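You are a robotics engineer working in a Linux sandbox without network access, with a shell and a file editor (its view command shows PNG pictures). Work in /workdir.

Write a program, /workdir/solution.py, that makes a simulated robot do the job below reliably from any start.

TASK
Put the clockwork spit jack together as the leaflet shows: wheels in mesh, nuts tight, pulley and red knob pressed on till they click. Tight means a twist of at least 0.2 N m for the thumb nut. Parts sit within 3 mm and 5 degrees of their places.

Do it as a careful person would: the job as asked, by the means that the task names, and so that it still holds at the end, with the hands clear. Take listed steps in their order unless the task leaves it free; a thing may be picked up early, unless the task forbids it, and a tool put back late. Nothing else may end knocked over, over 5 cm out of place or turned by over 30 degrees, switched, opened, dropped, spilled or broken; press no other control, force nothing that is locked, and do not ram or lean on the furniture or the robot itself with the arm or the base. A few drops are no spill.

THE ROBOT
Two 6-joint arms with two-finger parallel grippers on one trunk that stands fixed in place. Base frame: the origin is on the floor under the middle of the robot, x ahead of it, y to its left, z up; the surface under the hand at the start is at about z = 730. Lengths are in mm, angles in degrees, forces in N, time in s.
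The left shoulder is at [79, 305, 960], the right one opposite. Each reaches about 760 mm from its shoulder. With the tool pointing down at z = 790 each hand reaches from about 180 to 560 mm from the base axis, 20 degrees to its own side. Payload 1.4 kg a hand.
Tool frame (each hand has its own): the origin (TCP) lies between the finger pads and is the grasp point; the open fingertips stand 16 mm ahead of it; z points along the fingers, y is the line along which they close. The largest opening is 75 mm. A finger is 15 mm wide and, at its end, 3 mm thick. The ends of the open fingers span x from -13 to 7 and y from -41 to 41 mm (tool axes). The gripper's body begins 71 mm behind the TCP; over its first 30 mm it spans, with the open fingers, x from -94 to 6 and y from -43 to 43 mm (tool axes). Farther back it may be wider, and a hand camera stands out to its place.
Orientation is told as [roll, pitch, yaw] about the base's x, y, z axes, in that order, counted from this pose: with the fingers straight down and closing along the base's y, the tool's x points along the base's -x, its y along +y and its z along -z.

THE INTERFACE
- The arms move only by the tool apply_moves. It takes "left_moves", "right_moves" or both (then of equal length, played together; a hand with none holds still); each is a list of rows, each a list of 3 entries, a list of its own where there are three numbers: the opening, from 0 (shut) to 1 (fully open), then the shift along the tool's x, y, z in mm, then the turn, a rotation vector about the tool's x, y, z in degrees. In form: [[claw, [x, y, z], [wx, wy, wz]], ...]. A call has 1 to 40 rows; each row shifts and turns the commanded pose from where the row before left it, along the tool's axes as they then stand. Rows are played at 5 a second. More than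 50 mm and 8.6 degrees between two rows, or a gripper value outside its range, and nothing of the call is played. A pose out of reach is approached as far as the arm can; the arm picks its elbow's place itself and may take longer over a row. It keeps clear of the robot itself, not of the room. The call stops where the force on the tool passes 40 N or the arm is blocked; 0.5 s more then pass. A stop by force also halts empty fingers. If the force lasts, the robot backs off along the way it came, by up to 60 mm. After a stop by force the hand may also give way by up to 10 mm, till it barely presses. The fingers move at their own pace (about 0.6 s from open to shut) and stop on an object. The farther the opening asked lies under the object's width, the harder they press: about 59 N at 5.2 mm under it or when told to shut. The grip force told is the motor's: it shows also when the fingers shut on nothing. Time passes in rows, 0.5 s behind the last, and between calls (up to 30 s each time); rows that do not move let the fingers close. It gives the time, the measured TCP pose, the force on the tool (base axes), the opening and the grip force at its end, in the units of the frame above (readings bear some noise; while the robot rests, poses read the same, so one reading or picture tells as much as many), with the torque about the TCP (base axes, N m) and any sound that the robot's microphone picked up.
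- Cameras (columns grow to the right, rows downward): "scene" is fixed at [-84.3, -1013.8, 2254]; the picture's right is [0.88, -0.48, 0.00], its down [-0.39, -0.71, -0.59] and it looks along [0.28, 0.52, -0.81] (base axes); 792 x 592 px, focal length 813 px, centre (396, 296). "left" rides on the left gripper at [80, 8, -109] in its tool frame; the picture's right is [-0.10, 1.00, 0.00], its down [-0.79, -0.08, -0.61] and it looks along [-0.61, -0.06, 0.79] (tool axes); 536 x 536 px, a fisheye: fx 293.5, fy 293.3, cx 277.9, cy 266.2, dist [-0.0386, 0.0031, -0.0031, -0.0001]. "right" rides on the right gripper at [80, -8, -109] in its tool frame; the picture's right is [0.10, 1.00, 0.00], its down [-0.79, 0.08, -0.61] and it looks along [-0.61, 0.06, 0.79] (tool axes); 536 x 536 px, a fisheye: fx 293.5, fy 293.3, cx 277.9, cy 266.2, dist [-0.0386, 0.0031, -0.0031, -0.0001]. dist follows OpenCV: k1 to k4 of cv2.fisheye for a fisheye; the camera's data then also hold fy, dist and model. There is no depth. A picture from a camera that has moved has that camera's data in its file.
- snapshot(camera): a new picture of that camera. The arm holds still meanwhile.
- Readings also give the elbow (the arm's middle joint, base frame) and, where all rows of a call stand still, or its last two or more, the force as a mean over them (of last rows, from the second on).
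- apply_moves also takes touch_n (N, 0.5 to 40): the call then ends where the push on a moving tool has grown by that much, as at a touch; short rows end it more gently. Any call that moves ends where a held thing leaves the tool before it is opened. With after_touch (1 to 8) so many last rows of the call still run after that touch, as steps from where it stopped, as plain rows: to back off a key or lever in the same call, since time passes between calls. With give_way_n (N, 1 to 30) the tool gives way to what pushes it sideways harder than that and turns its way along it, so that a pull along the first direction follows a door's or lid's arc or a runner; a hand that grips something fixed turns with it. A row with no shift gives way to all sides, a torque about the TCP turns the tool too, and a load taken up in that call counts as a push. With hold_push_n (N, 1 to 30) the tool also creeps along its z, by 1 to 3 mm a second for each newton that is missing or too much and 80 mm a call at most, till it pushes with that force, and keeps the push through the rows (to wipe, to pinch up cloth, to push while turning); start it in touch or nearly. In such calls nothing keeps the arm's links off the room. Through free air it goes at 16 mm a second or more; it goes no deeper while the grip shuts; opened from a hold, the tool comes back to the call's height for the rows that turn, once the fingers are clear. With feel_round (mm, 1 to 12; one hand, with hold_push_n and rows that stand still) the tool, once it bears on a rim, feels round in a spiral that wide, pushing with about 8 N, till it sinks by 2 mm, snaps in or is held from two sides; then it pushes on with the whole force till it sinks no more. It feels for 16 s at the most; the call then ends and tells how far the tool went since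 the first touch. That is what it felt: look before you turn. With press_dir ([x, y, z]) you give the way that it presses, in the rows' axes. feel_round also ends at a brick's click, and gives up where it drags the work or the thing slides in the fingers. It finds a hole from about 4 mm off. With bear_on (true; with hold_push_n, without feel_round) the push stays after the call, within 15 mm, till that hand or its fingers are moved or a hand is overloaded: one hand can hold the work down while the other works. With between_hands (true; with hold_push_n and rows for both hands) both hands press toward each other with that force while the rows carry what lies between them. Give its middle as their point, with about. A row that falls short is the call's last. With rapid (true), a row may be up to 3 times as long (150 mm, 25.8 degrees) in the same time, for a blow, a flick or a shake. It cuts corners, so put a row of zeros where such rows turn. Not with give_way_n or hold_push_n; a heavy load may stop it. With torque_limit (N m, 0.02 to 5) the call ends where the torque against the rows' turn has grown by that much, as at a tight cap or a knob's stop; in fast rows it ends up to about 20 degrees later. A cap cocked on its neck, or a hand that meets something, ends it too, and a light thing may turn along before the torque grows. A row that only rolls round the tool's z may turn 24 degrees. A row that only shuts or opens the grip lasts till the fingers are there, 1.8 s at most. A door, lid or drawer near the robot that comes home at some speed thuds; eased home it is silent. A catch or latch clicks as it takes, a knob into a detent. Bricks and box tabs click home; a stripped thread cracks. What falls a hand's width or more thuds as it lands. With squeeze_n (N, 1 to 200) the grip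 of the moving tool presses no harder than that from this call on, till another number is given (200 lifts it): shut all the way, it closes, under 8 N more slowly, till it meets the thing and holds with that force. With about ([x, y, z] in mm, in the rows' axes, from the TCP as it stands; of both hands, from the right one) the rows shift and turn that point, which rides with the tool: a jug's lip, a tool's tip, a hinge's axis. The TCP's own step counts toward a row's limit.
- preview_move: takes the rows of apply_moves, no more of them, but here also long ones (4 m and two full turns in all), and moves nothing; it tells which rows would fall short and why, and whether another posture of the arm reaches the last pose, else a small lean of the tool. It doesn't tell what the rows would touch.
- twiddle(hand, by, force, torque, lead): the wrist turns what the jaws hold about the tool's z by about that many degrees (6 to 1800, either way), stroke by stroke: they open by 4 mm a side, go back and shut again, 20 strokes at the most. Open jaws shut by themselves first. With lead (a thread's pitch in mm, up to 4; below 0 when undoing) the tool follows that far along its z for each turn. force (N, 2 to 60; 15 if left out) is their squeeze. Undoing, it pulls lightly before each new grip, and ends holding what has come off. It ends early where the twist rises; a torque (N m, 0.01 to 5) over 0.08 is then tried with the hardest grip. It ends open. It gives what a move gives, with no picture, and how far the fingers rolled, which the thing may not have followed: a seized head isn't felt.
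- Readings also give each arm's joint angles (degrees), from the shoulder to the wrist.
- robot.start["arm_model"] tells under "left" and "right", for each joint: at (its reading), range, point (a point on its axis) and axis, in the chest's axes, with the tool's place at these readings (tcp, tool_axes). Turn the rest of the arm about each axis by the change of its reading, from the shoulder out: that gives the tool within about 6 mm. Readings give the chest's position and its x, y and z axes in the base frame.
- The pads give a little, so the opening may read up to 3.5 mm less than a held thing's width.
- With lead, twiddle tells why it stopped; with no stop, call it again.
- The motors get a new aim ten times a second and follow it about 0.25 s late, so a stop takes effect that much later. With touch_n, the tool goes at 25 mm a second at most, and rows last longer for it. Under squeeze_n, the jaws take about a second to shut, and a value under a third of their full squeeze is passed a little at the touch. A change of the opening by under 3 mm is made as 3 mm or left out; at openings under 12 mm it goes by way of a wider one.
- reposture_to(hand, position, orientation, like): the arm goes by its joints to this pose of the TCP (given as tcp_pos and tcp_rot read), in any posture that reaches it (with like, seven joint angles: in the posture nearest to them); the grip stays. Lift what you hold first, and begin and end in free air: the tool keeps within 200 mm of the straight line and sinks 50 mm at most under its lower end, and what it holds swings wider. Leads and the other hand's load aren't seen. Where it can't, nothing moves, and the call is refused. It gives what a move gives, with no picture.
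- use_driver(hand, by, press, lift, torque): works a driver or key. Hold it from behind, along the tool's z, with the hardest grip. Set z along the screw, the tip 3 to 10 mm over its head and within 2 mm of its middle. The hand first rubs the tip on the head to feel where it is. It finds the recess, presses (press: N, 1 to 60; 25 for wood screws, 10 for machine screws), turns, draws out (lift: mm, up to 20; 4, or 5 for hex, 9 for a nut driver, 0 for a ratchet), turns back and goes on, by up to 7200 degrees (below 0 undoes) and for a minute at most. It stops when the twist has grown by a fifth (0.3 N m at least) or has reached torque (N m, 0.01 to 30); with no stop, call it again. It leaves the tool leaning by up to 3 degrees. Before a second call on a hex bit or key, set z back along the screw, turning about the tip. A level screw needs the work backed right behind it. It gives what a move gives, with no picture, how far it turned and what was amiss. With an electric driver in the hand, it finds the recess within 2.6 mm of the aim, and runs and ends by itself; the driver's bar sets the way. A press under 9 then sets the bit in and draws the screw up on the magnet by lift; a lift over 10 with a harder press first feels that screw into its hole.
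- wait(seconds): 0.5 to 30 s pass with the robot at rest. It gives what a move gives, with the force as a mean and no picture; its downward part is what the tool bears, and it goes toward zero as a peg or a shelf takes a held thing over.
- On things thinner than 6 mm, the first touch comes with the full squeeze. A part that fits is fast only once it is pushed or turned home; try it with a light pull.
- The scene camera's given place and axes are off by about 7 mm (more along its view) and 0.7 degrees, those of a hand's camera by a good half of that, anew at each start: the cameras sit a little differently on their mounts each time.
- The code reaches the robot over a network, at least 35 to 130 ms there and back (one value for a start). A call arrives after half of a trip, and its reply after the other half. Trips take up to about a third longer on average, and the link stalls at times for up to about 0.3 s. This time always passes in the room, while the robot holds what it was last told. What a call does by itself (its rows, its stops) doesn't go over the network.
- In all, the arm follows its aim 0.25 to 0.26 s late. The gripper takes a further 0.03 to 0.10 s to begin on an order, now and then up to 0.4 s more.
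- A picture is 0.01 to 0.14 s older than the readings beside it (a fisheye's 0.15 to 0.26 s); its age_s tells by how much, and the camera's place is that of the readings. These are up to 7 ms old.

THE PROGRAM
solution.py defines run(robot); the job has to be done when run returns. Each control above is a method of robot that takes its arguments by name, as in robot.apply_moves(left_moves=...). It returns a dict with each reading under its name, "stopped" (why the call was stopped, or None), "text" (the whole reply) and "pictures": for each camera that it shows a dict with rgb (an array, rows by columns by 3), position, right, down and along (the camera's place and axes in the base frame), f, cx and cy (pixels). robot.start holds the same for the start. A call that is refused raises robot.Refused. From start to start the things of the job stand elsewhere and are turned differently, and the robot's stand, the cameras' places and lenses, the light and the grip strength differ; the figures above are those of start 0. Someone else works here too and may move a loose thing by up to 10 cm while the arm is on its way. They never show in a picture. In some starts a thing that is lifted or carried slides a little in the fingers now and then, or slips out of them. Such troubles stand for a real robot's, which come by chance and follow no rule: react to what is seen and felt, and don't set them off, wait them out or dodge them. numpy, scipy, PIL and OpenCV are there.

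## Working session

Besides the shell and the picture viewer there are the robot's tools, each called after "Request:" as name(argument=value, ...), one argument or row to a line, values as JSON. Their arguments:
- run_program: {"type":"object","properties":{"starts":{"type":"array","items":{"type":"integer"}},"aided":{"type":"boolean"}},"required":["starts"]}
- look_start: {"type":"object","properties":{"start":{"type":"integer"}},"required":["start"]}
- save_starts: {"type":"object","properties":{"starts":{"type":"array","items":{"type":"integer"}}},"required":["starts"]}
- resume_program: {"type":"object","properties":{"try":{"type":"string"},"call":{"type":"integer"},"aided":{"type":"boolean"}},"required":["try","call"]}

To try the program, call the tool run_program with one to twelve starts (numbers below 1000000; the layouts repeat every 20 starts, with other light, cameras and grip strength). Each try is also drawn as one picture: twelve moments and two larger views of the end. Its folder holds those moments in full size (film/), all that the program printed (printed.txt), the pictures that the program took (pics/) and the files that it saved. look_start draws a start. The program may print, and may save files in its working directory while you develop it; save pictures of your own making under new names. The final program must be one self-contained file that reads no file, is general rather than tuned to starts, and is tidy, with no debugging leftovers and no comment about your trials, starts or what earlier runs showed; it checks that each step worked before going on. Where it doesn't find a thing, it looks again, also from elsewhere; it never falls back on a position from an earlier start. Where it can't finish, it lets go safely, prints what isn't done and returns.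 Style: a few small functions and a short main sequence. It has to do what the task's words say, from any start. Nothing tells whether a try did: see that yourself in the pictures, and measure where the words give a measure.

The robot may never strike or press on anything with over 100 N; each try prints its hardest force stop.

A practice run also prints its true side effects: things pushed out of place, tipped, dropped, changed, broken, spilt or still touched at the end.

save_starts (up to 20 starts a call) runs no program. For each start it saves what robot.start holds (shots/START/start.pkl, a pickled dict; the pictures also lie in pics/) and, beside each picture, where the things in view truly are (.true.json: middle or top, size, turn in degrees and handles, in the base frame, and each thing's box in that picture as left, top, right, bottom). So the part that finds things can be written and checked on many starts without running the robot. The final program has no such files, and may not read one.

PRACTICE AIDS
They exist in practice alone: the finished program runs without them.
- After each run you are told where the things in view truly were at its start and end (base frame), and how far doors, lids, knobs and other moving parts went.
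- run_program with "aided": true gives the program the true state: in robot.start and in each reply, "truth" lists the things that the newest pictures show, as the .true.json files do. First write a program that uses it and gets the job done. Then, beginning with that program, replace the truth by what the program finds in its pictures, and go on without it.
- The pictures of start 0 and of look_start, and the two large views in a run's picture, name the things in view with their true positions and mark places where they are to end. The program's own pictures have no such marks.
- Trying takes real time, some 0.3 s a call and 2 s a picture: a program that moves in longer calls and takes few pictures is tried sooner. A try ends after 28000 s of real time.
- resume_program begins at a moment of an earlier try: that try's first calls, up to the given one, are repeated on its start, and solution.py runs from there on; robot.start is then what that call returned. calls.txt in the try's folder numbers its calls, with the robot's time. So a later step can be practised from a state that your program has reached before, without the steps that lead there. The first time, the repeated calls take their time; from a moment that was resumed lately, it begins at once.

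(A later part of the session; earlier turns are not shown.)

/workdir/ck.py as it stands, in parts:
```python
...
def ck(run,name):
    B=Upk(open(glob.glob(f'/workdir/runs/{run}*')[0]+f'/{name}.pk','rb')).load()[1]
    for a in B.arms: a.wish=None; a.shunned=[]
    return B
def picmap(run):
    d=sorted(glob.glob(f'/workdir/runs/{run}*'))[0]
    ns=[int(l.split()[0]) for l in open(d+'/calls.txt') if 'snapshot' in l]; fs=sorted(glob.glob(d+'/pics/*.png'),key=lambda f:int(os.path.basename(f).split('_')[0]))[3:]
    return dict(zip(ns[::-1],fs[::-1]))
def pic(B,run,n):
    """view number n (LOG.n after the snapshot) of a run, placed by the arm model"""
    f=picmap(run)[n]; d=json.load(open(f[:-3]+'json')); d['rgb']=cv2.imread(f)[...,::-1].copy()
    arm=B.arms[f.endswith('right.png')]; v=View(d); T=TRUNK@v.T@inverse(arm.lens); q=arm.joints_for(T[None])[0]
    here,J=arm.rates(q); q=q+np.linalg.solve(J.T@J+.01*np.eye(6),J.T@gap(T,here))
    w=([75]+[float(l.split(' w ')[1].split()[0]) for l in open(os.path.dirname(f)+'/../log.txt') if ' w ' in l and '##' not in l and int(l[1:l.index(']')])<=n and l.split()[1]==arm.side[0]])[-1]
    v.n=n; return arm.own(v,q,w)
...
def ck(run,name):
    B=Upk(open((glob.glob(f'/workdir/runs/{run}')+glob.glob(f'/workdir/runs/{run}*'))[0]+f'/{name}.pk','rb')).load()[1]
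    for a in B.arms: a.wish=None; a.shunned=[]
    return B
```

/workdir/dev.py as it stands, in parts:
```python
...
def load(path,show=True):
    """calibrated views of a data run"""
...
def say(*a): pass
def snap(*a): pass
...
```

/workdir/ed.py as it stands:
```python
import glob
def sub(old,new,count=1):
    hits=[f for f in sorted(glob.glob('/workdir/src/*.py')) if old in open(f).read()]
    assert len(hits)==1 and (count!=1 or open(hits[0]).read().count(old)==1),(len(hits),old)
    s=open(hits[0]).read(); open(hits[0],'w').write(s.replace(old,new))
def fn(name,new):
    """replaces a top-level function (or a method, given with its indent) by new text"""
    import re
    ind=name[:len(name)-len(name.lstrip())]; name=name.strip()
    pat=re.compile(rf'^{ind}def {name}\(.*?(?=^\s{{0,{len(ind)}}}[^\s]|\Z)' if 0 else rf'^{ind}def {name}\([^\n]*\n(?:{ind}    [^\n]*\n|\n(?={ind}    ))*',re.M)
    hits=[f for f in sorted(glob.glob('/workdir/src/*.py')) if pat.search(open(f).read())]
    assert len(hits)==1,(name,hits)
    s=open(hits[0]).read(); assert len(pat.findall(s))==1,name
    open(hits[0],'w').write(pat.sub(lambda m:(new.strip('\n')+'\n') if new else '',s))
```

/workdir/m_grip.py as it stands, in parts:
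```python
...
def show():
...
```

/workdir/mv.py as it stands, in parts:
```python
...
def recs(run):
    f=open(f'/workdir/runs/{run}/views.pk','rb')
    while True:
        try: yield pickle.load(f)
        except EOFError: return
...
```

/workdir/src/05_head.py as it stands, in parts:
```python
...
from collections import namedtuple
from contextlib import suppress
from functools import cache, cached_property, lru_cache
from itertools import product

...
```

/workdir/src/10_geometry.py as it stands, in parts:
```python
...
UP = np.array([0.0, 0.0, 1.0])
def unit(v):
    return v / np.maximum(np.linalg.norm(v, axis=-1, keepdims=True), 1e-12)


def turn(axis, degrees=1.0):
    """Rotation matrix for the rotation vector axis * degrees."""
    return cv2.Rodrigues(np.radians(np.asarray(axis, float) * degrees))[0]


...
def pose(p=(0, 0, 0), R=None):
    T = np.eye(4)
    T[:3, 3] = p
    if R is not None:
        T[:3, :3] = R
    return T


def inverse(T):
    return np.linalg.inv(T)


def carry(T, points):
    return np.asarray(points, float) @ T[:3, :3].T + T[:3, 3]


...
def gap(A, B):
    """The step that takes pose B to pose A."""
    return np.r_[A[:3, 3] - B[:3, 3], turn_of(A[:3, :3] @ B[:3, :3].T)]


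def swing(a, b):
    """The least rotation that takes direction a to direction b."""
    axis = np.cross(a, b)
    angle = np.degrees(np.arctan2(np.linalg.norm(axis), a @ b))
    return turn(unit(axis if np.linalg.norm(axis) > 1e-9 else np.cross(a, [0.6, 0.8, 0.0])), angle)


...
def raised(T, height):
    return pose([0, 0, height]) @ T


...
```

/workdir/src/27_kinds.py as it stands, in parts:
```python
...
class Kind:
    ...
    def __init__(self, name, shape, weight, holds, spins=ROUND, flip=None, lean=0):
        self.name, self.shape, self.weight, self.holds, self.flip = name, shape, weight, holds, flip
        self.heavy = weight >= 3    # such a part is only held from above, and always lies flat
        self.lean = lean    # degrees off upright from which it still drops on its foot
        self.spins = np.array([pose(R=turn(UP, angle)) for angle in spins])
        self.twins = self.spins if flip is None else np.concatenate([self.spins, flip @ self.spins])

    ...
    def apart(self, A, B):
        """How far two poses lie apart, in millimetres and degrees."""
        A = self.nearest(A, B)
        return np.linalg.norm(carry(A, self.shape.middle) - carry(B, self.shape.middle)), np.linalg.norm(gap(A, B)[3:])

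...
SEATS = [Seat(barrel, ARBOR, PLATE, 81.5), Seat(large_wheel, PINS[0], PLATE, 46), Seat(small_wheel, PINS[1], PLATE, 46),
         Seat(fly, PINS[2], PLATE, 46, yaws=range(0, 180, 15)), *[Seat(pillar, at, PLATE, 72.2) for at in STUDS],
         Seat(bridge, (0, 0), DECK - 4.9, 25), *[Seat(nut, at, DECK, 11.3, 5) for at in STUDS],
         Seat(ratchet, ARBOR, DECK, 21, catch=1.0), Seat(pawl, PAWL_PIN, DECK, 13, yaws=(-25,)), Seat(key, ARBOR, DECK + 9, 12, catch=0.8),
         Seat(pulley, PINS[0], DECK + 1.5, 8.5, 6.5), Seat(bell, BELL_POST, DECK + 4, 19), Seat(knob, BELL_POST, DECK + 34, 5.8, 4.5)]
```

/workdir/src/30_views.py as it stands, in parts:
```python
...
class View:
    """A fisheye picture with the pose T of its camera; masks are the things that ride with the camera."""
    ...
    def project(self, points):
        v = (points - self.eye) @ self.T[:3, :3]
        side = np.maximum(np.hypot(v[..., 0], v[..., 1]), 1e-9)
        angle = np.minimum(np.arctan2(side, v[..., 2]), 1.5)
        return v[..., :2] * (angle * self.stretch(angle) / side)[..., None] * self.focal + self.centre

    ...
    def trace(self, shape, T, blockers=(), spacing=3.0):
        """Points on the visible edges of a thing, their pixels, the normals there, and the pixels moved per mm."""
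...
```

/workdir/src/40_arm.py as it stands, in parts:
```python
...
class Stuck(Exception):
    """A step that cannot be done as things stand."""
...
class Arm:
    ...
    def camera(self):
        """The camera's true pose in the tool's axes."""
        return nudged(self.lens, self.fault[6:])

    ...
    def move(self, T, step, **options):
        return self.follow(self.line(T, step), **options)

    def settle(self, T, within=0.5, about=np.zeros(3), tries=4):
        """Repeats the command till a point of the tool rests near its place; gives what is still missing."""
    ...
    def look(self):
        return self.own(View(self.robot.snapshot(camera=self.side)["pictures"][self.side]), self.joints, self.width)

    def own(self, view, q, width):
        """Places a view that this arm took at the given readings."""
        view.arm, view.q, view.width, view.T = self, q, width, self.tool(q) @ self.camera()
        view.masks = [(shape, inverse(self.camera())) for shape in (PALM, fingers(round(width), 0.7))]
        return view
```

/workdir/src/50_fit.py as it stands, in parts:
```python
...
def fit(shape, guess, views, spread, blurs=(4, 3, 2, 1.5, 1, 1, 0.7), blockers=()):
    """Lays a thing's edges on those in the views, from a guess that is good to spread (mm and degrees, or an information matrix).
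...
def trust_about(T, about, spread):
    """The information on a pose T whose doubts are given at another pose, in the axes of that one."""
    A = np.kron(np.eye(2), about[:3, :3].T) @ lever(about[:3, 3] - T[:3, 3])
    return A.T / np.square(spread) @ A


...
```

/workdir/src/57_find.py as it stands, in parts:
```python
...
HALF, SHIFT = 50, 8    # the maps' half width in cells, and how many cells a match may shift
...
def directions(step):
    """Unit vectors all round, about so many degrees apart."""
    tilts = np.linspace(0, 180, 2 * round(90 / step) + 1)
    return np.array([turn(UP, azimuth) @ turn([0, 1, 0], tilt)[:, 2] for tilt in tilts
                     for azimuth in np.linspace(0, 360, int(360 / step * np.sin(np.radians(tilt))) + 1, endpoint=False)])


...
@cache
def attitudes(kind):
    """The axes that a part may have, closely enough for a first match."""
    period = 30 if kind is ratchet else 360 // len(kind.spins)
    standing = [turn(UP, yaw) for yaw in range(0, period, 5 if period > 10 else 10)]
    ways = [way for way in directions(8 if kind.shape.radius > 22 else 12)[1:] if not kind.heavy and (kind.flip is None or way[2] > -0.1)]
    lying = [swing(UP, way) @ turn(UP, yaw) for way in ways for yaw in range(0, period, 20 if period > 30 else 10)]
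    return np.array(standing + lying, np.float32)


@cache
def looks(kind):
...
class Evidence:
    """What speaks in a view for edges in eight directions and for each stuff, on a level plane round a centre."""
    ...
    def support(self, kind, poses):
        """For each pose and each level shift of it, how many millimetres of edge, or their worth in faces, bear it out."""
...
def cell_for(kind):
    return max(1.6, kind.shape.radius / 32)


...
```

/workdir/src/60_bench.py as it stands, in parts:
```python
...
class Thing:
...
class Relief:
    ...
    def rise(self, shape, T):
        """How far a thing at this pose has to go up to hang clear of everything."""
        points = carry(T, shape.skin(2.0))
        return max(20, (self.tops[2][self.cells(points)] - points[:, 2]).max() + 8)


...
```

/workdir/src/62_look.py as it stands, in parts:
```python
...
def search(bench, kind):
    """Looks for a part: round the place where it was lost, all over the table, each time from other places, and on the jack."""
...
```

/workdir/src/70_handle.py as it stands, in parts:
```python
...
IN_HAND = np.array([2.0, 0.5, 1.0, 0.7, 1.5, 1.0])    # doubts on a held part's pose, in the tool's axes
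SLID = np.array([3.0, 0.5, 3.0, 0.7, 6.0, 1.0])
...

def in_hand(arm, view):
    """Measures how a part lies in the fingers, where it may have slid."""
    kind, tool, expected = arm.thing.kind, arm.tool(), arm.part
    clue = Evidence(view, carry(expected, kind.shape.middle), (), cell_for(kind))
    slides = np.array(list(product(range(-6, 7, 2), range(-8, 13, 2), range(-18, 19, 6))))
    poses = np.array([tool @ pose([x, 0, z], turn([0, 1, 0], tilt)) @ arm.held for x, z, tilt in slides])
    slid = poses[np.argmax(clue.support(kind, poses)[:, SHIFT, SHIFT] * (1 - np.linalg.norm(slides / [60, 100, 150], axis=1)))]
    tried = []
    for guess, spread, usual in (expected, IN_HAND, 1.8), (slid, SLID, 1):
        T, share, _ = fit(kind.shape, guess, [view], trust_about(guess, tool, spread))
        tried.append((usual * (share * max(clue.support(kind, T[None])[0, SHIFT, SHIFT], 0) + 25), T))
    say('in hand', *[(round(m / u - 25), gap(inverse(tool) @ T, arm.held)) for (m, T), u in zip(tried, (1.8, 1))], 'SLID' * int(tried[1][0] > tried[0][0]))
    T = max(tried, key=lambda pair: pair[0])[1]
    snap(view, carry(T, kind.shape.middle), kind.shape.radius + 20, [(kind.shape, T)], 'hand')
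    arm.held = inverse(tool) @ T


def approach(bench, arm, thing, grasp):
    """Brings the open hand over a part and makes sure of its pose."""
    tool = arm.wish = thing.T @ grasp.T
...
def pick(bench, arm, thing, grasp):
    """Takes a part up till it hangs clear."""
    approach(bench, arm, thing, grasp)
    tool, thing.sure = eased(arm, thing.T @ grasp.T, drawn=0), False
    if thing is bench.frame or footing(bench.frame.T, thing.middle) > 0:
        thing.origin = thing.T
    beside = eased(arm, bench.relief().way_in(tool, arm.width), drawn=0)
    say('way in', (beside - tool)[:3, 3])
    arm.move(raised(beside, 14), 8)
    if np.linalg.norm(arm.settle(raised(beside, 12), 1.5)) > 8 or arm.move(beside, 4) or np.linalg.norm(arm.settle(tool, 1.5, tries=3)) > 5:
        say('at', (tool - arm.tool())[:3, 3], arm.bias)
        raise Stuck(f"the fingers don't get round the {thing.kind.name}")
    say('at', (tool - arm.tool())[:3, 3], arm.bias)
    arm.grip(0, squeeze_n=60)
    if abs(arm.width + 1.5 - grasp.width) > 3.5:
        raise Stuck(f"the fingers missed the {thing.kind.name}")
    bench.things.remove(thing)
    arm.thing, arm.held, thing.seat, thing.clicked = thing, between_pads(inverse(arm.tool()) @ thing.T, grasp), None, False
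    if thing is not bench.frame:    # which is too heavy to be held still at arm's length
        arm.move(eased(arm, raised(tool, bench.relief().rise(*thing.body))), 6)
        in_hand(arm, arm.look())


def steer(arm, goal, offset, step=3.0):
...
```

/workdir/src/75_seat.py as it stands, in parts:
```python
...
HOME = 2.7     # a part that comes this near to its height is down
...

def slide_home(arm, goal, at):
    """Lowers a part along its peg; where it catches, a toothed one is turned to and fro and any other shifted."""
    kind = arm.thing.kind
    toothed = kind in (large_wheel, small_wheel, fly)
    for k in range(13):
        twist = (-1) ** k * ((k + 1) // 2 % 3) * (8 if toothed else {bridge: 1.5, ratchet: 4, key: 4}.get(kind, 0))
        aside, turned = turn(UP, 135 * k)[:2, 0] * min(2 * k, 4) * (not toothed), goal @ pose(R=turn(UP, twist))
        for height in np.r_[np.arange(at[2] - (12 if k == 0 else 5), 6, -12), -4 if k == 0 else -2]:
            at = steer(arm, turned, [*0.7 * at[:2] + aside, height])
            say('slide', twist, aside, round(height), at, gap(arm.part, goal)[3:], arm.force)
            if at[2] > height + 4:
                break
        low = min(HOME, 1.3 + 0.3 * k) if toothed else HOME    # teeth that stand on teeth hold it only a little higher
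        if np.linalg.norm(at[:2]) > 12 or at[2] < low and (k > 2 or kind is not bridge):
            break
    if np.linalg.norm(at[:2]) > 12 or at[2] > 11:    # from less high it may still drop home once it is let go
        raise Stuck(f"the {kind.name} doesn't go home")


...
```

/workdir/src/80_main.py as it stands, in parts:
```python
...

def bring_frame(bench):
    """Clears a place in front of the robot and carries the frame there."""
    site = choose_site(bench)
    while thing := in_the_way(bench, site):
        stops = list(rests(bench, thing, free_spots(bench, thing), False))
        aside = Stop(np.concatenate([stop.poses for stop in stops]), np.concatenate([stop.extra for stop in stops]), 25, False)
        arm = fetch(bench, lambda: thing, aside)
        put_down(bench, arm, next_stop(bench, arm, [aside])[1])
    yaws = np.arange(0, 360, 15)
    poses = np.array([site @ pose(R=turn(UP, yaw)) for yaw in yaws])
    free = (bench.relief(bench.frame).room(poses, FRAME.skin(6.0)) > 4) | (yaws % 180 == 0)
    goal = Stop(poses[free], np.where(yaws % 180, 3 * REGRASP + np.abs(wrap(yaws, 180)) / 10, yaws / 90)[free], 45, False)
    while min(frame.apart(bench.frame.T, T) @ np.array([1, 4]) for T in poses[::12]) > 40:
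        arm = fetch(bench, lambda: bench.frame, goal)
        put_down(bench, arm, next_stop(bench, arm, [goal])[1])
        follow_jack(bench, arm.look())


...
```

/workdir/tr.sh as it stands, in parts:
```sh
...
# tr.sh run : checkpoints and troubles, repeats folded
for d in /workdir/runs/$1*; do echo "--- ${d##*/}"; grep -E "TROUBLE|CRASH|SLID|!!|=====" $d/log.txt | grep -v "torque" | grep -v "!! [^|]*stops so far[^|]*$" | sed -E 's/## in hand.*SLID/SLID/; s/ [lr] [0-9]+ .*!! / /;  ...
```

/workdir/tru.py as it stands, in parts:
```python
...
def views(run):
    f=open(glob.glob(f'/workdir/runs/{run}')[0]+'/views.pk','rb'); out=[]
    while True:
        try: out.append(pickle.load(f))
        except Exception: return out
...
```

View /workdir/v/m.png

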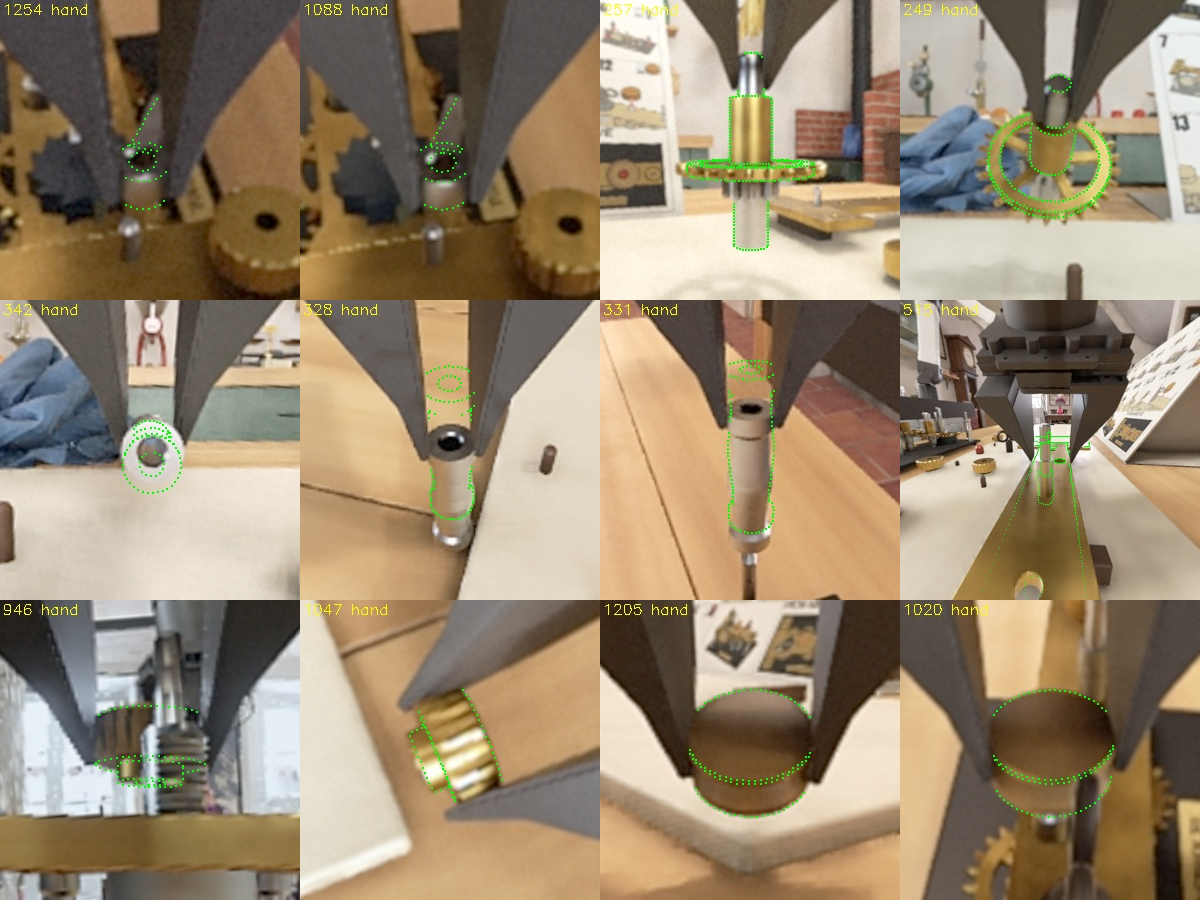

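```bash
cd /workdir; export OMP_NUM_THREADS=1 OPENBLAS_NUM_THREADS=1; cat dev.py | head -30 | cut -c1-220; cat > ih.py <<'EOF'
"""dataset of in-hand pictures: cases(run) yields (tag, arm, view) with arm.thing/held set to the prior"""
from ck import *
import re,types,dev
KN={k.name:k for k in [frame]+[s.kind for s in SEATS]}
def cases(d,only=None):
    run=d.split('/')[-1]; B=ck(run,'bring_frame'); pm=picmap(run); V={}
    with open(d+'/views.pk','rb') as f:
        while True:
            try: e=pickle.load(f)
            except EOFError: break
            if e[1]=='hand': V[e[0]]=e
    kind=None; L=open(d+'/log.txt').read().split('\n')
    for i,l in enumerate(L):
        m=re.search(r'## plan (.*?) \d+ cost',l)
        if m: kind=KN[m.group(1)]; first=True
        if '## in hand' in l:
            n=int(l[1:l.index(']')]); was,first=first,False
            if only and n not in only or n not in V: continue
            _,_,side,q,w,VT,(T,),truth=V[n]; arm=B.arms[side=='right']
            steps=[np.array(eval(s)) for s in re.findall(r'\((\[.*?\])\)',l.replace('array',''))]; s=steps['SLID' in l]
            f=pm[n]; j=json.load(open(f[:-3]+'json')); j['rgb']=cv2.imread(f)[...,::-1].copy(); v=arm.own(View(j),q,w)
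            arm.q,arm.slack,arm.width=q,np.zeros(6),w; H=inverse(arm.tool())@T
            arm.thing=Thing(kind.shape,T,kind); arm.held=pose(H[:3,3]-s[:3],turn(-s[3:])@H[:3,:3]); v.old=H; v.first=was
            yield f"{run.replace('_start',':')}:{n}",arm,v
RUNS=sorted(glob.glob('/workdir/runs/04[23579]_*')+glob.glob('/workdir/runs/050_*'))
def crop(v,kind,T,txt,T2=None):
    c=carry(T,kind.shape.middle); half=kind.shape.radius+20; z=unit(c-v.eye); x=unit(np.cross(v.T[:3,1],z)); y=np.cross(z,x); sc=110/half
    a,b=np.meshgrid((np.arange(220)-110)/sc,(np.arange(220)-110)/sc); im=cv2.remap(v.rgb,v.project(c+a[...,None]*x+b[...,None]*y).astype(np.float32),None,cv2.INTER_CUBIC)
    im=(255*(im/255)**.6).astype(np.uint8); Ln=np.linalg.norm(c-v.eye)
    for P,col in ((T,(0,255,0)),(T2,(255,0,255))):
        for p in (v.trace(kind.shape,P,[],3)[0]-v.eye if P is not None else []):
            u=int(round(p@x/(p@z)*Ln*sc+110)); w=int(round(p@y/(p@z)*Ln*sc+110))
            if 0<=u<219 and 0<=w<219: im[w,u:u+2]=col
    for k,t in enumerate(txt.split('\n')): cv2.putText(im,t,(2,12+13*k),0,.42,(255,255,0),1)
    return im
def sheet(ims,name='v/m.png',w=6):
    ims=list(ims)
    while len(ims)%w: ims.append(0*ims[0])
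    cv2.imwrite(name,np.vstack([np.hstack(ims[i:i+w]) for i in range(0,len(ims),w)])[...,::-1])
EOF
cat > _t.py <<'EOF'
from ih import *
import copy,time
def measure(arm,view):
    kind=arm.thing.kind; view=copy.copy(view)
    middle=carry(arm.held,kind.shape.middle)
    tool=pose(R=swing(unit(middle-arm.camera()[:3,3]),-UP)); view.T=tool@arm.camera(); expected=tool@arm.held
    clue=Evidence(view,carry(expected,kind.shape.middle),(),cell_for(kind))
    slides=np.array(list(product(range(-8,9,2),range(-8,17,2),range(-36,37,6))))
    poses=np.array([tool@pose([x,0,z],turn([0,1,0],t))@arm.held for x,z,t in slides])
    sc=clue.support(kind,poses)[:,SHIFT,SHIFT]*(1-np.linalg.norm(slides/[60,100,150],axis=1))
    out=[]
    for guess,spread in (expected,IN_HAND),(poses[sc.argmax()],SLID):
        T,share,_=fit(kind.shape,guess,[view],trust_about(guess,tool,spread))
        out.append((share,clue.support(kind,T[None])[0,SHIFT,SHIFT],inverse(tool)@T))
    return out
R=[]; t0=time.time()
for d in RUNS[int(sys.argv[1])::2]:
    for tag,arm,v in cases(d):
        R.append((tag,arm.thing.kind.name,v.first,arm.held,v.old,measure(arm,v)))
pickle.dump(R,open(f'v/ih{sys.argv[1]}.pkl','wb')); print(len(R),time.time()-t0)
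EOF
python3 _t.py 0 & python3 _t.py 1; wait
```

```text
import glob,pickle,sys,json,time
import numpy as np,cv2
np.set_printoptions(precision=2,suppress=True,linewidth=200)
import os
try: os.remove("/workdir/v/m.png")
except OSError: pass
for _f in sorted(glob.glob('/workdir/src/[0-8]*.py')): exec(compile(open(_f).read(),_f,'exec'))
def crop(v,c,half=50,scale=5,things=(),blockers=(),gamma=0.75,aspect=1.0,dots=True):
    """upright pinhole crop around world point c with model edges drawn"""
    c=np.array(c,float); z=unit(c-v.eye); x=unit(np.cross(z,UP)) if abs(z[2])<0.97 else unit(np.cross(z,-v.T[:3,1])*-1); y=np.cross(z,x)
    H=int(2*half*scale); W=int(H*aspect)
    a,b=np.meshgrid((np.arange(W)-W/2)/scale,(np.arange(H)-H/2)/scale)
    im=cv2.remap(v.rgb,v.project(c+a[...,None]*x+b[...,None]*y).astype(np.float32),None,cv2.INTER_CUBIC)
    im=(255*(im/255)**gamma).astype(np.uint8); L=np.linalg.norm(c-v.eye)
    for k,(s,T) in enumerate(things):
        P=v.trace(s,T,[t for j,t in enumerate(things) if j!=k]+list(blockers),2.0)[0]-v.eye
        for p in P:
            u=int(round((p@x/(p@z)*L*scale+W/2))); w=int(round((p@y/(p@z)*L*scale+H/2)))
            if 0<=u<W-1 and 0<=w<H-1: im[w:w+(2 if scale>3 else 1),u:u+(2 if scale>3 else 1)]=[(0,255,0),(255,0,255),(0,255,255),(255,0,0)][k%4]
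    return im
def tile(ims,cols,out='/workdir/v/m.png',labels=None):
    h=max(i.shape[0] for i in ims); w=max(i.shape[1] for i in ims); W=np.zeros((h*((len(ims)+cols-1)//cols),w*min(cols,len(ims)),3),np.uint8)
    for k,i in enumerate(ims):
        W[k//cols*h:k//cols*h+i.shape[0],k%cols*w:k%cols*w+i.shape[1]]=i
        if labels is not None: cv2.putText(W,str(labels[k]),(k%cols*w+2,k//cols*h+12),0,0.42,(255,255,0),1)
    cv2.imwrite(out,W[...,::-1])
def edge_ids(shape,T,eye,spacing):
    a,b,n1,n2=shape.edges.transpose(1,0,2); look=carry(inverse(T),eye)-a
    one,two=(look*n1).sum(1)>0,(look*n2).sum(1)>0; ids=np.nonzero((one!=two)|(shape.sharp&one))[0]
    ends=np.cumsum(np.linalg.norm(np.cross((b-a)[ids],unit(look[ids])),axis=1)); at=np.arange(spacing/2,ends[-1],spacing); i=np.searchsorted(ends,at)
694 121.50496435165405
705 123.4540479183197
```

```bash
cd /workdir; export OMP_NUM_THREADS=1 OPENBLAS_NUM_THREADS=1; cat > _t2.py <<'EOF'
from ih import *
import collections
R=sum((pickle.load(open(f'v/ih{k}.pkl','rb')) for k in (0,1)),[])
S=collections.defaultdict(list); show={}
for tag,k,first,prior,old,(a,b) in R:
    ma,mb=a[0]*a[1],b[0]*b[1]; S[k].append((max(ma,mb),max(a[0],b[0])))
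    d=KN[k].apart(a[2],b[2])
    if (d[0]>2.5 or d[1]>5) and mb>1.4*ma+2 and k!='frame': show[tag]=(k,a,b,ma,mb,d)
for k,v in S.items():
    v=np.array(v); print(k,len(v),np.percentile(v[:,0],[0,2,5,10,25,50]).round(),np.percentile(v[:,1],[0,2,5,10,25,50]).round(2))
print(len(show)); order=sorted(show,key=lambda t:-(show[t][4]+3)/(max(show[t][3],0)+3)); ims={}
for d in RUNS:
    run=d.split('/')[-1].replace('_start',':'); ns=[int(t.split(':')[2]) for t in order if t.startswith(run+':')]
    for tag,arm,v in cases(d,ns) if ns else []:
        k,a,b,ma,mb,dd=show[tag]; ims[tag]=crop(v,KN[k],arm.tool()@a[2],f'{tag}\n{ma:.0f}/{mb:.0f} {a[0]:.2f}/{b[0]:.2f}\n{dd[0]:.0f}mm {dd[1]:.0f}d',arm.tool()@b[2])
for k in range(0,len(order),30): sheet([ims[t] for t in order[k:k+30]],f'v/s{k//30}.png')
EOF
python3 _t2.py
```

```text
ratchet 80 [ 6.  9. 11. 18. 22. 32.] [0.14 0.22 0.26 0.28 0.3  0.34]
frame 38 [ 60.  62. 153. 224. 380. 699.] [0.13 0.16 0.19 0.2  0.41 0.63]
spring barrel 73 [ 47.  51.  67.  75.  91. 130.] [0.19 0.3  0.34 0.34 0.39 0.47]
large wheel 76 [18. 22. 25. 35. 45. 72.] [0.27 0.35 0.35 0.35 0.4  0.45]
small wheel 73 [ 8. 19. 23. 25. 31. 46.] [0.3  0.3  0.31 0.32 0.36 0.4 ]
fly 76 [ 4. 12. 16. 18. 23. 42.] [0.28 0.3  0.34 0.37 0.39 0.46]
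pillar 271 [ 6. 16. 21. 24. 33. 46.] [0.3  0.35 0.39 0.42 0.48 0.55]
bridge 92 [ 35.  66.  99. 158. 238. 323.] [0.1  0.18 0.37 0.44 0.5  0.54]
thumb nut 247 [ 8. 27. 30. 36. 46. 65.] [0.34 0.41 0.44 0.49 0.57 0.65]
pawl 75 [ 4.  5.  6.  8. 11. 18.] [0.17 0.23 0.29 0.32 0.37 0.41]
key 92 [17. 19. 20. 24. 30. 44.] [0.33 0.35 0.39 0.43 0.49 0.55]
pulley 71 [ 9. 20. 21. 26. 35. 48.] [0.36 0.41 0.43 0.47 0.52 0.56]
bell 67 [ 27.  61.  68.  74.  90. 112.] [0.39 0.45 0.48 0.51 0.57 0.64]
red knob 68 [13. 14. 16. 20. 24. 29.] [0.45 0.47 0.52 0.57 0.64 0.72]
47
```

View /workdir/v/s0.png

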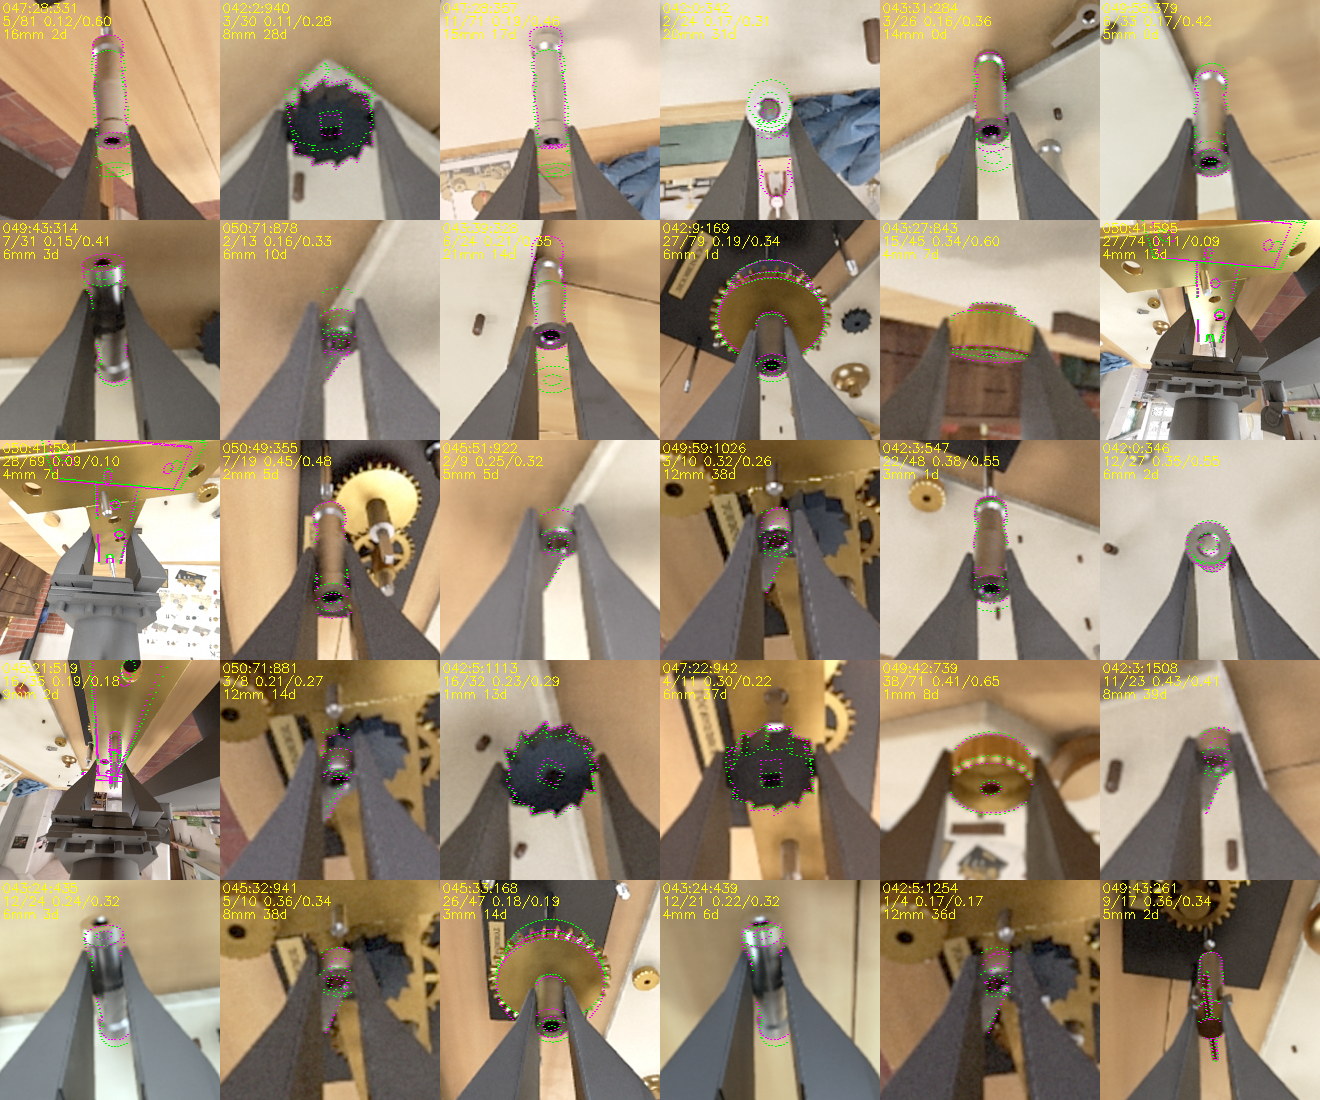

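```bash
cd /workdir; export OMP_NUM_THREADS=1 OPENBLAS_NUM_THREADS=1; cat > _t2.py <<'EOF'
from ih import *
import collections
R=sum((pickle.load(open(f'v/ih{k}.pkl','rb')) for k in (0,1)),[])
show={}; ns=collections.Counter()
for tag,k,first,prior,old,(a,b) in R:
    ma,mb=a[0]*a[1],b[0]*b[1]; slid=b[0]>1.35*a[0] and b[1]>a[1]; c=b if slid else a; ns[k]+=slid
    if c[0]<0.265 and (k!='frame' or c[0]<.2): show[tag]=(k,c,slid,first,gap(c[2],prior))
print(len(show),dict(ns)); order=sorted(show,key=lambda t:show[t][1][0]); ims={}
for d in RUNS:
    run=d.split('/')[-1].replace('_start',':'); ns=[int(t.split(':')[2]) for t in order if t.startswith(run+':')]
    for tag,arm,v in cases(d,ns) if ns else []:
        k,c,slid,first,g=show[tag]; ims[tag]=crop(v,KN[k],arm.tool()@c[2],f'{tag}\n{c[0]:.2f} {c[1]:.0f} '+'slid'*int(slid)+' 1st'*first)
sheet([ims[t] for t in order[:30]],'v/s0.png')
EOF
python3 _t2.py; cat > _t3.py <<'EOF'
import glob,re,collections,numpy as np
M=[];Z=collections.defaultdict(list)
for d in sorted(glob.glob('runs/04[2-79]_*')+glob.glob('runs/050_*')):
    L=open(d+'/log.txt').read().split('\n')
    for i,l in enumerate(L):
        m=re.search(r'## plan (.*?) \d+ cost',l)
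        if m: kind=m.group(1)
        if '## at' in l:
            v=np.array(re.findall(r'-?\d+\.\d*',l.split('at')[1])[:3],float)
            if 3<np.linalg.norm(v)<=5: M.append(f"{kind[-6:]}{v.tolist()}")
        if '## end' in l: Z[kind].append(float(re.findall(r'-?\d+\.\d*',l.split('end')[1])[2]))
print(M)
for k,v in Z.items(): print(k,np.percentile(v,[0,3,10,50,90,100]).round(1))
EOF
python3 _t3.py
```

```text
25 {'ratchet': np.int64(1), 'frame': np.int64(1), 'spring barrel': np.int64(1), 'large wheel': np.int64(0), 'small wheel': np.int64(0), 'fly': np.int64(0), 'pillar': np.int64(12), 'bridge': np.int64(0), 'thumb nut': np.int64(7), 'pawl': np.int64(2), 'key': np.int64(0), 'pulley': np.int64(1), 'bell': np.int64(0), 'red knob': np.int64(1)}
[' wheel[0.4, 1.7, -2.5]', 'atchet[-2.6, 1.6, -2.6]', 'pawl[4.3, -1.6, 0.8]', ' wheel[-2.3, -0.2, -3.4]', 'bridge[-2.0, 0.4, -2.8]', 'mb nut[4.3, -0.7, 1.9]', 'd knob[4.2, -0.6, 0.8]', 'pillar[-0.1, -0.2, 3.2]', 'pawl[3.7, -2.1, -0.0]', 'frame[-2.0, -1.2, -2.3]', 'frame[-1.9, -0.5, -3.3]', 'atchet[0.4, -0.2, -3.1]', 'mb nut[1.5, -2.7, 1.2]', 'frame[-2.2, -0.4, -2.2]', 'barrel[2.2, -0.4, 3.7]', ' wheel[-2.7, 0.1, -1.6]', 'bridge[-1.8, -0.2, -4.5]', 'frame[-2.4, -0.3, -2.9]', 'key[-2.3, 0.4, -2.9]', 'pillar[-2.9, 0.7, -3.9]', ' wheel[1.9, 2.2, 3.6]', 'pawl[4.1, -2.0, 0.5]']
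spring barrel [-1.7 -1.7 -1.6 -1.  -0.4 -0.1]
large wheel [-1.2 -1.  -0.7 -0.1  0.5  2.6]
small wheel [-2.3 -1.5 -1.3 -0.2  1.   2.1]
fly [-1.7 -1.5 -1.3 -0.1  1.   2.6]
pillar [-2.2 -1.9 -1.5 -0.7  0.5  5.9]
bridge [-2.2 -1.  -0.7  1.   2.3  2.6]
thumb nut [3.1 3.4 3.9 4.8 6.1 9.3]
ratchet [-3.5 -2.8 -2.1 -1.1 -0.5  5.8]
pawl [-1.7 -1.4 -0.9  0.   0.9  6. ]
key [-2.4 -1.9 -1.7 -1.   0.1  0.2]
pulley [-5.2 -4.7 -4.5 -3.2 -1.9 -0.9]
bell [-2.2 -2.1 -1.7 -1.1 -0.4  0.8]
red knob [-4.3 -4.1 -3.7 -2.4 -1.2 -0.3]
```

View /workdir/v/s0.png

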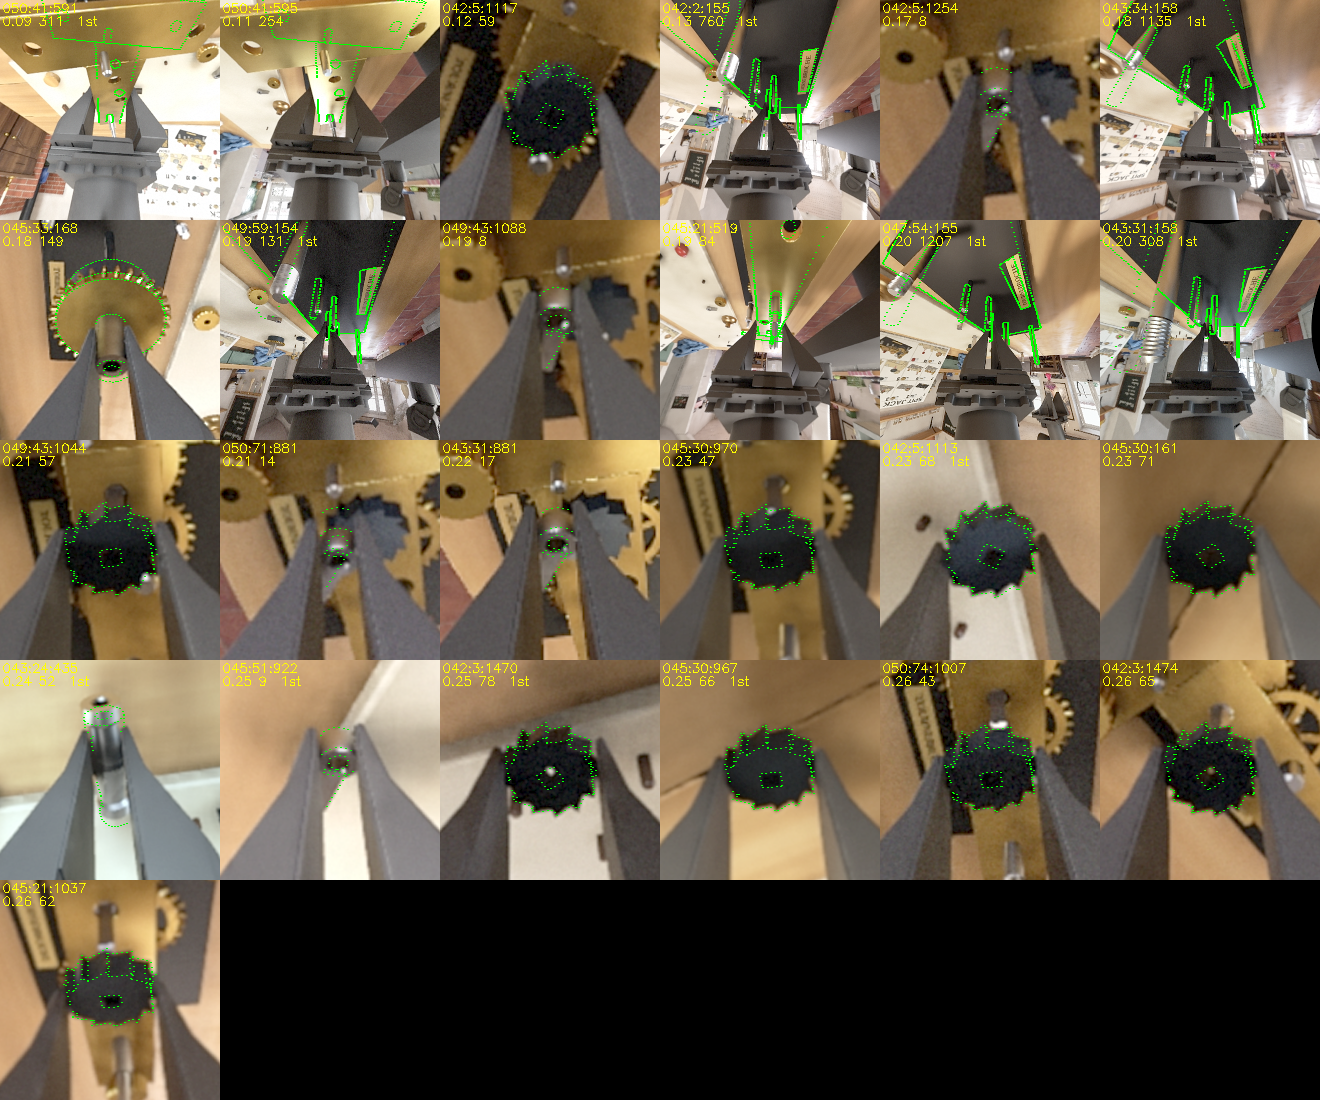

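```bash
cd /workdir; export OMP_NUM_THREADS=1 OPENBLAS_NUM_THREADS=1; cat > _e.py <<'EOF'
from ed import *
sub("from contextlib import suppress\n","from contextlib import suppress\nfrom copy import copy\n")
fn('in_hand','''
def in_hand(arm, view):
    """Measures how a part lies in the fingers, where it may have slid; gives the share of its edges that show."""
    kind, view, middle = arm.thing.kind, copy(view), carry(arm.held, arm.thing.shape.middle)
    tool = pose(R=swing(unit(middle - arm.camera()[:3, 3]), -UP))    # as if the camera looked straight down at it
    view.T = tool @ arm.camera()
    clue = Evidence(view, carry(tool, middle), (), cell_for(kind))
    slides = np.array(list(product(range(-8, 9, 2), range(-8, 17, 2), range(-36, 37, 3))))
    poses = np.array([tool @ pose([x, 0, z], turn([0, 1, 0], tilt)) @ arm.held for x, z, tilt in slides])
    odds, tried = clue.support(kind, poses)[:, SHIFT, SHIFT] * (1 - np.linalg.norm(slides / [60, 100, 150], axis=1)), []
    for guess, spread, usual in [(tool @ arm.held, IN_HAND, 1.35), *[(T, SLID, 1) for T in poses[np.argsort(-odds)[:9:3]]]]:
        T, share, _ = fit(kind.shape, guess, [view], trust_about(guess, tool, spread))
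        tried.append((usual * share, share, clue.support(kind, T[None])[0, SHIFT, SHIFT], inverse(tool) @ T))
    best = max((entry for entry in tried if entry[2] >= tried[0][2]), key=lambda entry: entry[0])
    say('in hand', *[(round(e[1], 2), round(e[2]), gap(e[3], arm.held)) for e in (tried[0], max(tried[1:], key=lambda e: e[0]))], 'SLID' * (best is not tried[0]))
    snap(view, carry(tool, middle), kind.shape.radius + 20, [(kind.shape, tool @ best[3])], f'hand {best[1]:.2f}')
    arm.held = best[3]
    return best[1]
''')
sub('''    if np.linalg.norm(arm.settle(raised(beside, 12), 1.5)) > 8 or arm.move(beside, 4) or np.linalg.norm(arm.settle(tool, 1.5, tries=3)) > 5:
        say('at', (tool - arm.tool())[:3, 3], arm.bias)
''','''    hindered = np.linalg.norm(arm.settle(raised(beside, 12), 1.5)) > 8 or arm.move(beside, 4)
    if hindered or np.linalg.norm(miss := arm.settle(tool, 1.5, tries=3)) > 5:
        say('at', (tool - arm.tool())[:3, 3], arm.bias)
''')
sub('''rise(*thing.body))), 6)
        in_hand(arm, arm.look())
''','''rise(*thing.body))), 6)
        if (in_hand(arm, arm.look()) < 0.24 or np.linalg.norm(miss[:2]) > 3.3) and len(arm.shunned) < 3:
            raise Stuck(f"the {thing.kind.name} may sit badly in the fingers")
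''')
sub("def slide_home(arm, goal, at):","def slide_home(arm, seat, goal, at):")
sub("slide_home(arm, goal, at)","slide_home(arm, seat, goal, at)")
sub('''    kind = arm.thing.kind
    toothed = kind in (large_wheel, small_wheel, fly)
''','''    kind, toothed = seat.kind, seat.kind in (large_wheel, small_wheel, fly)
''')
sub('''or at[2] > 11:    # from less high it may still drop home once it is let go''','''or at[2] > np.clip(seat.lead - 10, HOME, 11):    # from well down its peg it may still drop home''')
fn('attitudes','''
def attitudes(kind):
    """The axes that a part may have, closely enough for a first match."""
    period = 30 if kind is ratchet else 360 // len(kind.spins)
    standing = [turn(UP, yaw) for yaw in range(0, period, 5 if period > 10 else 10)]
    lowest = 0.75 if kind is bridge else 1 if kind.heavy else -2 if kind.flip is None else -0.1    # that its axis may point
    ways = [way for way in directions(8 if kind.shape.radius > 22 else 12)[1:] if way[2] > lowest]
    yaws = range(0, period, 6 if kind.heavy else 20 if period > 30 else 10)
    return np.array(standing + [swing(UP, way) @ turn(UP, yaw) for way in ways for yaw in yaws], np.float32)
''')
sub("    # such a part is only held from above, and always lies flat","    # such a part is only held from above")
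EOF
python3 _e.py; grep -n -B1 -A1 "def attitudes" src/*; cat > _t.py <<'EOF'
from ih import *
import dev
R=sum((pickle.load(open(f'v/ih{k}.pkl','rb')) for k in (0,1)),[]); ims=[]; said=[]
dev.say=lambda *a:said.append(a); out=[]; t0=time.time(); n=0
for d in RUNS[int(sys.argv[1])::2]:
    for tag,arm,v in cases(d):
        prior=arm.held; sh=in_hand(arm,v); k=arm.thing.kind; n+=1
        if said[-1][-1] or sh<.24 and v.first:
            dd=k.apart(arm.held,prior)
            if dd[0]>2 or dd[1]>4 or sh<.24: out.append((sh,crop(v,k,arm.tool()@arm.held,f'{tag}\n{said[-1][1][0]:.2f}>{sh:.2f}'+' 1st'*v.first+f'\n{dd[0]:.0f}mm {dd[1]:.0f}d')))
pickle.dump(out,open(f'v/ihb{sys.argv[1]}.pkl','wb')); print(len(out),(time.time()-t0)/n)
EOF
python3 _t.py 0 & python3 _t.py 1; wait; python3 -c "
from ih import *
o=sorted(sum((pickle.load(open(f'v/ihb{k}.pkl','rb')) for k in (0,1)),[]),key=lambda e:e[0]); sheet([e[1] for e in o[:42]],'v/s0.png',7)"
```

```text
src/57_find.py-62-@cache
src/57_find.py:63:def attitudes(kind):
src/57_find.py-64-    """The axes that a part may have, closely enough for a first match."""
18 0.2633453233097747
25 0.26114856368261025
```

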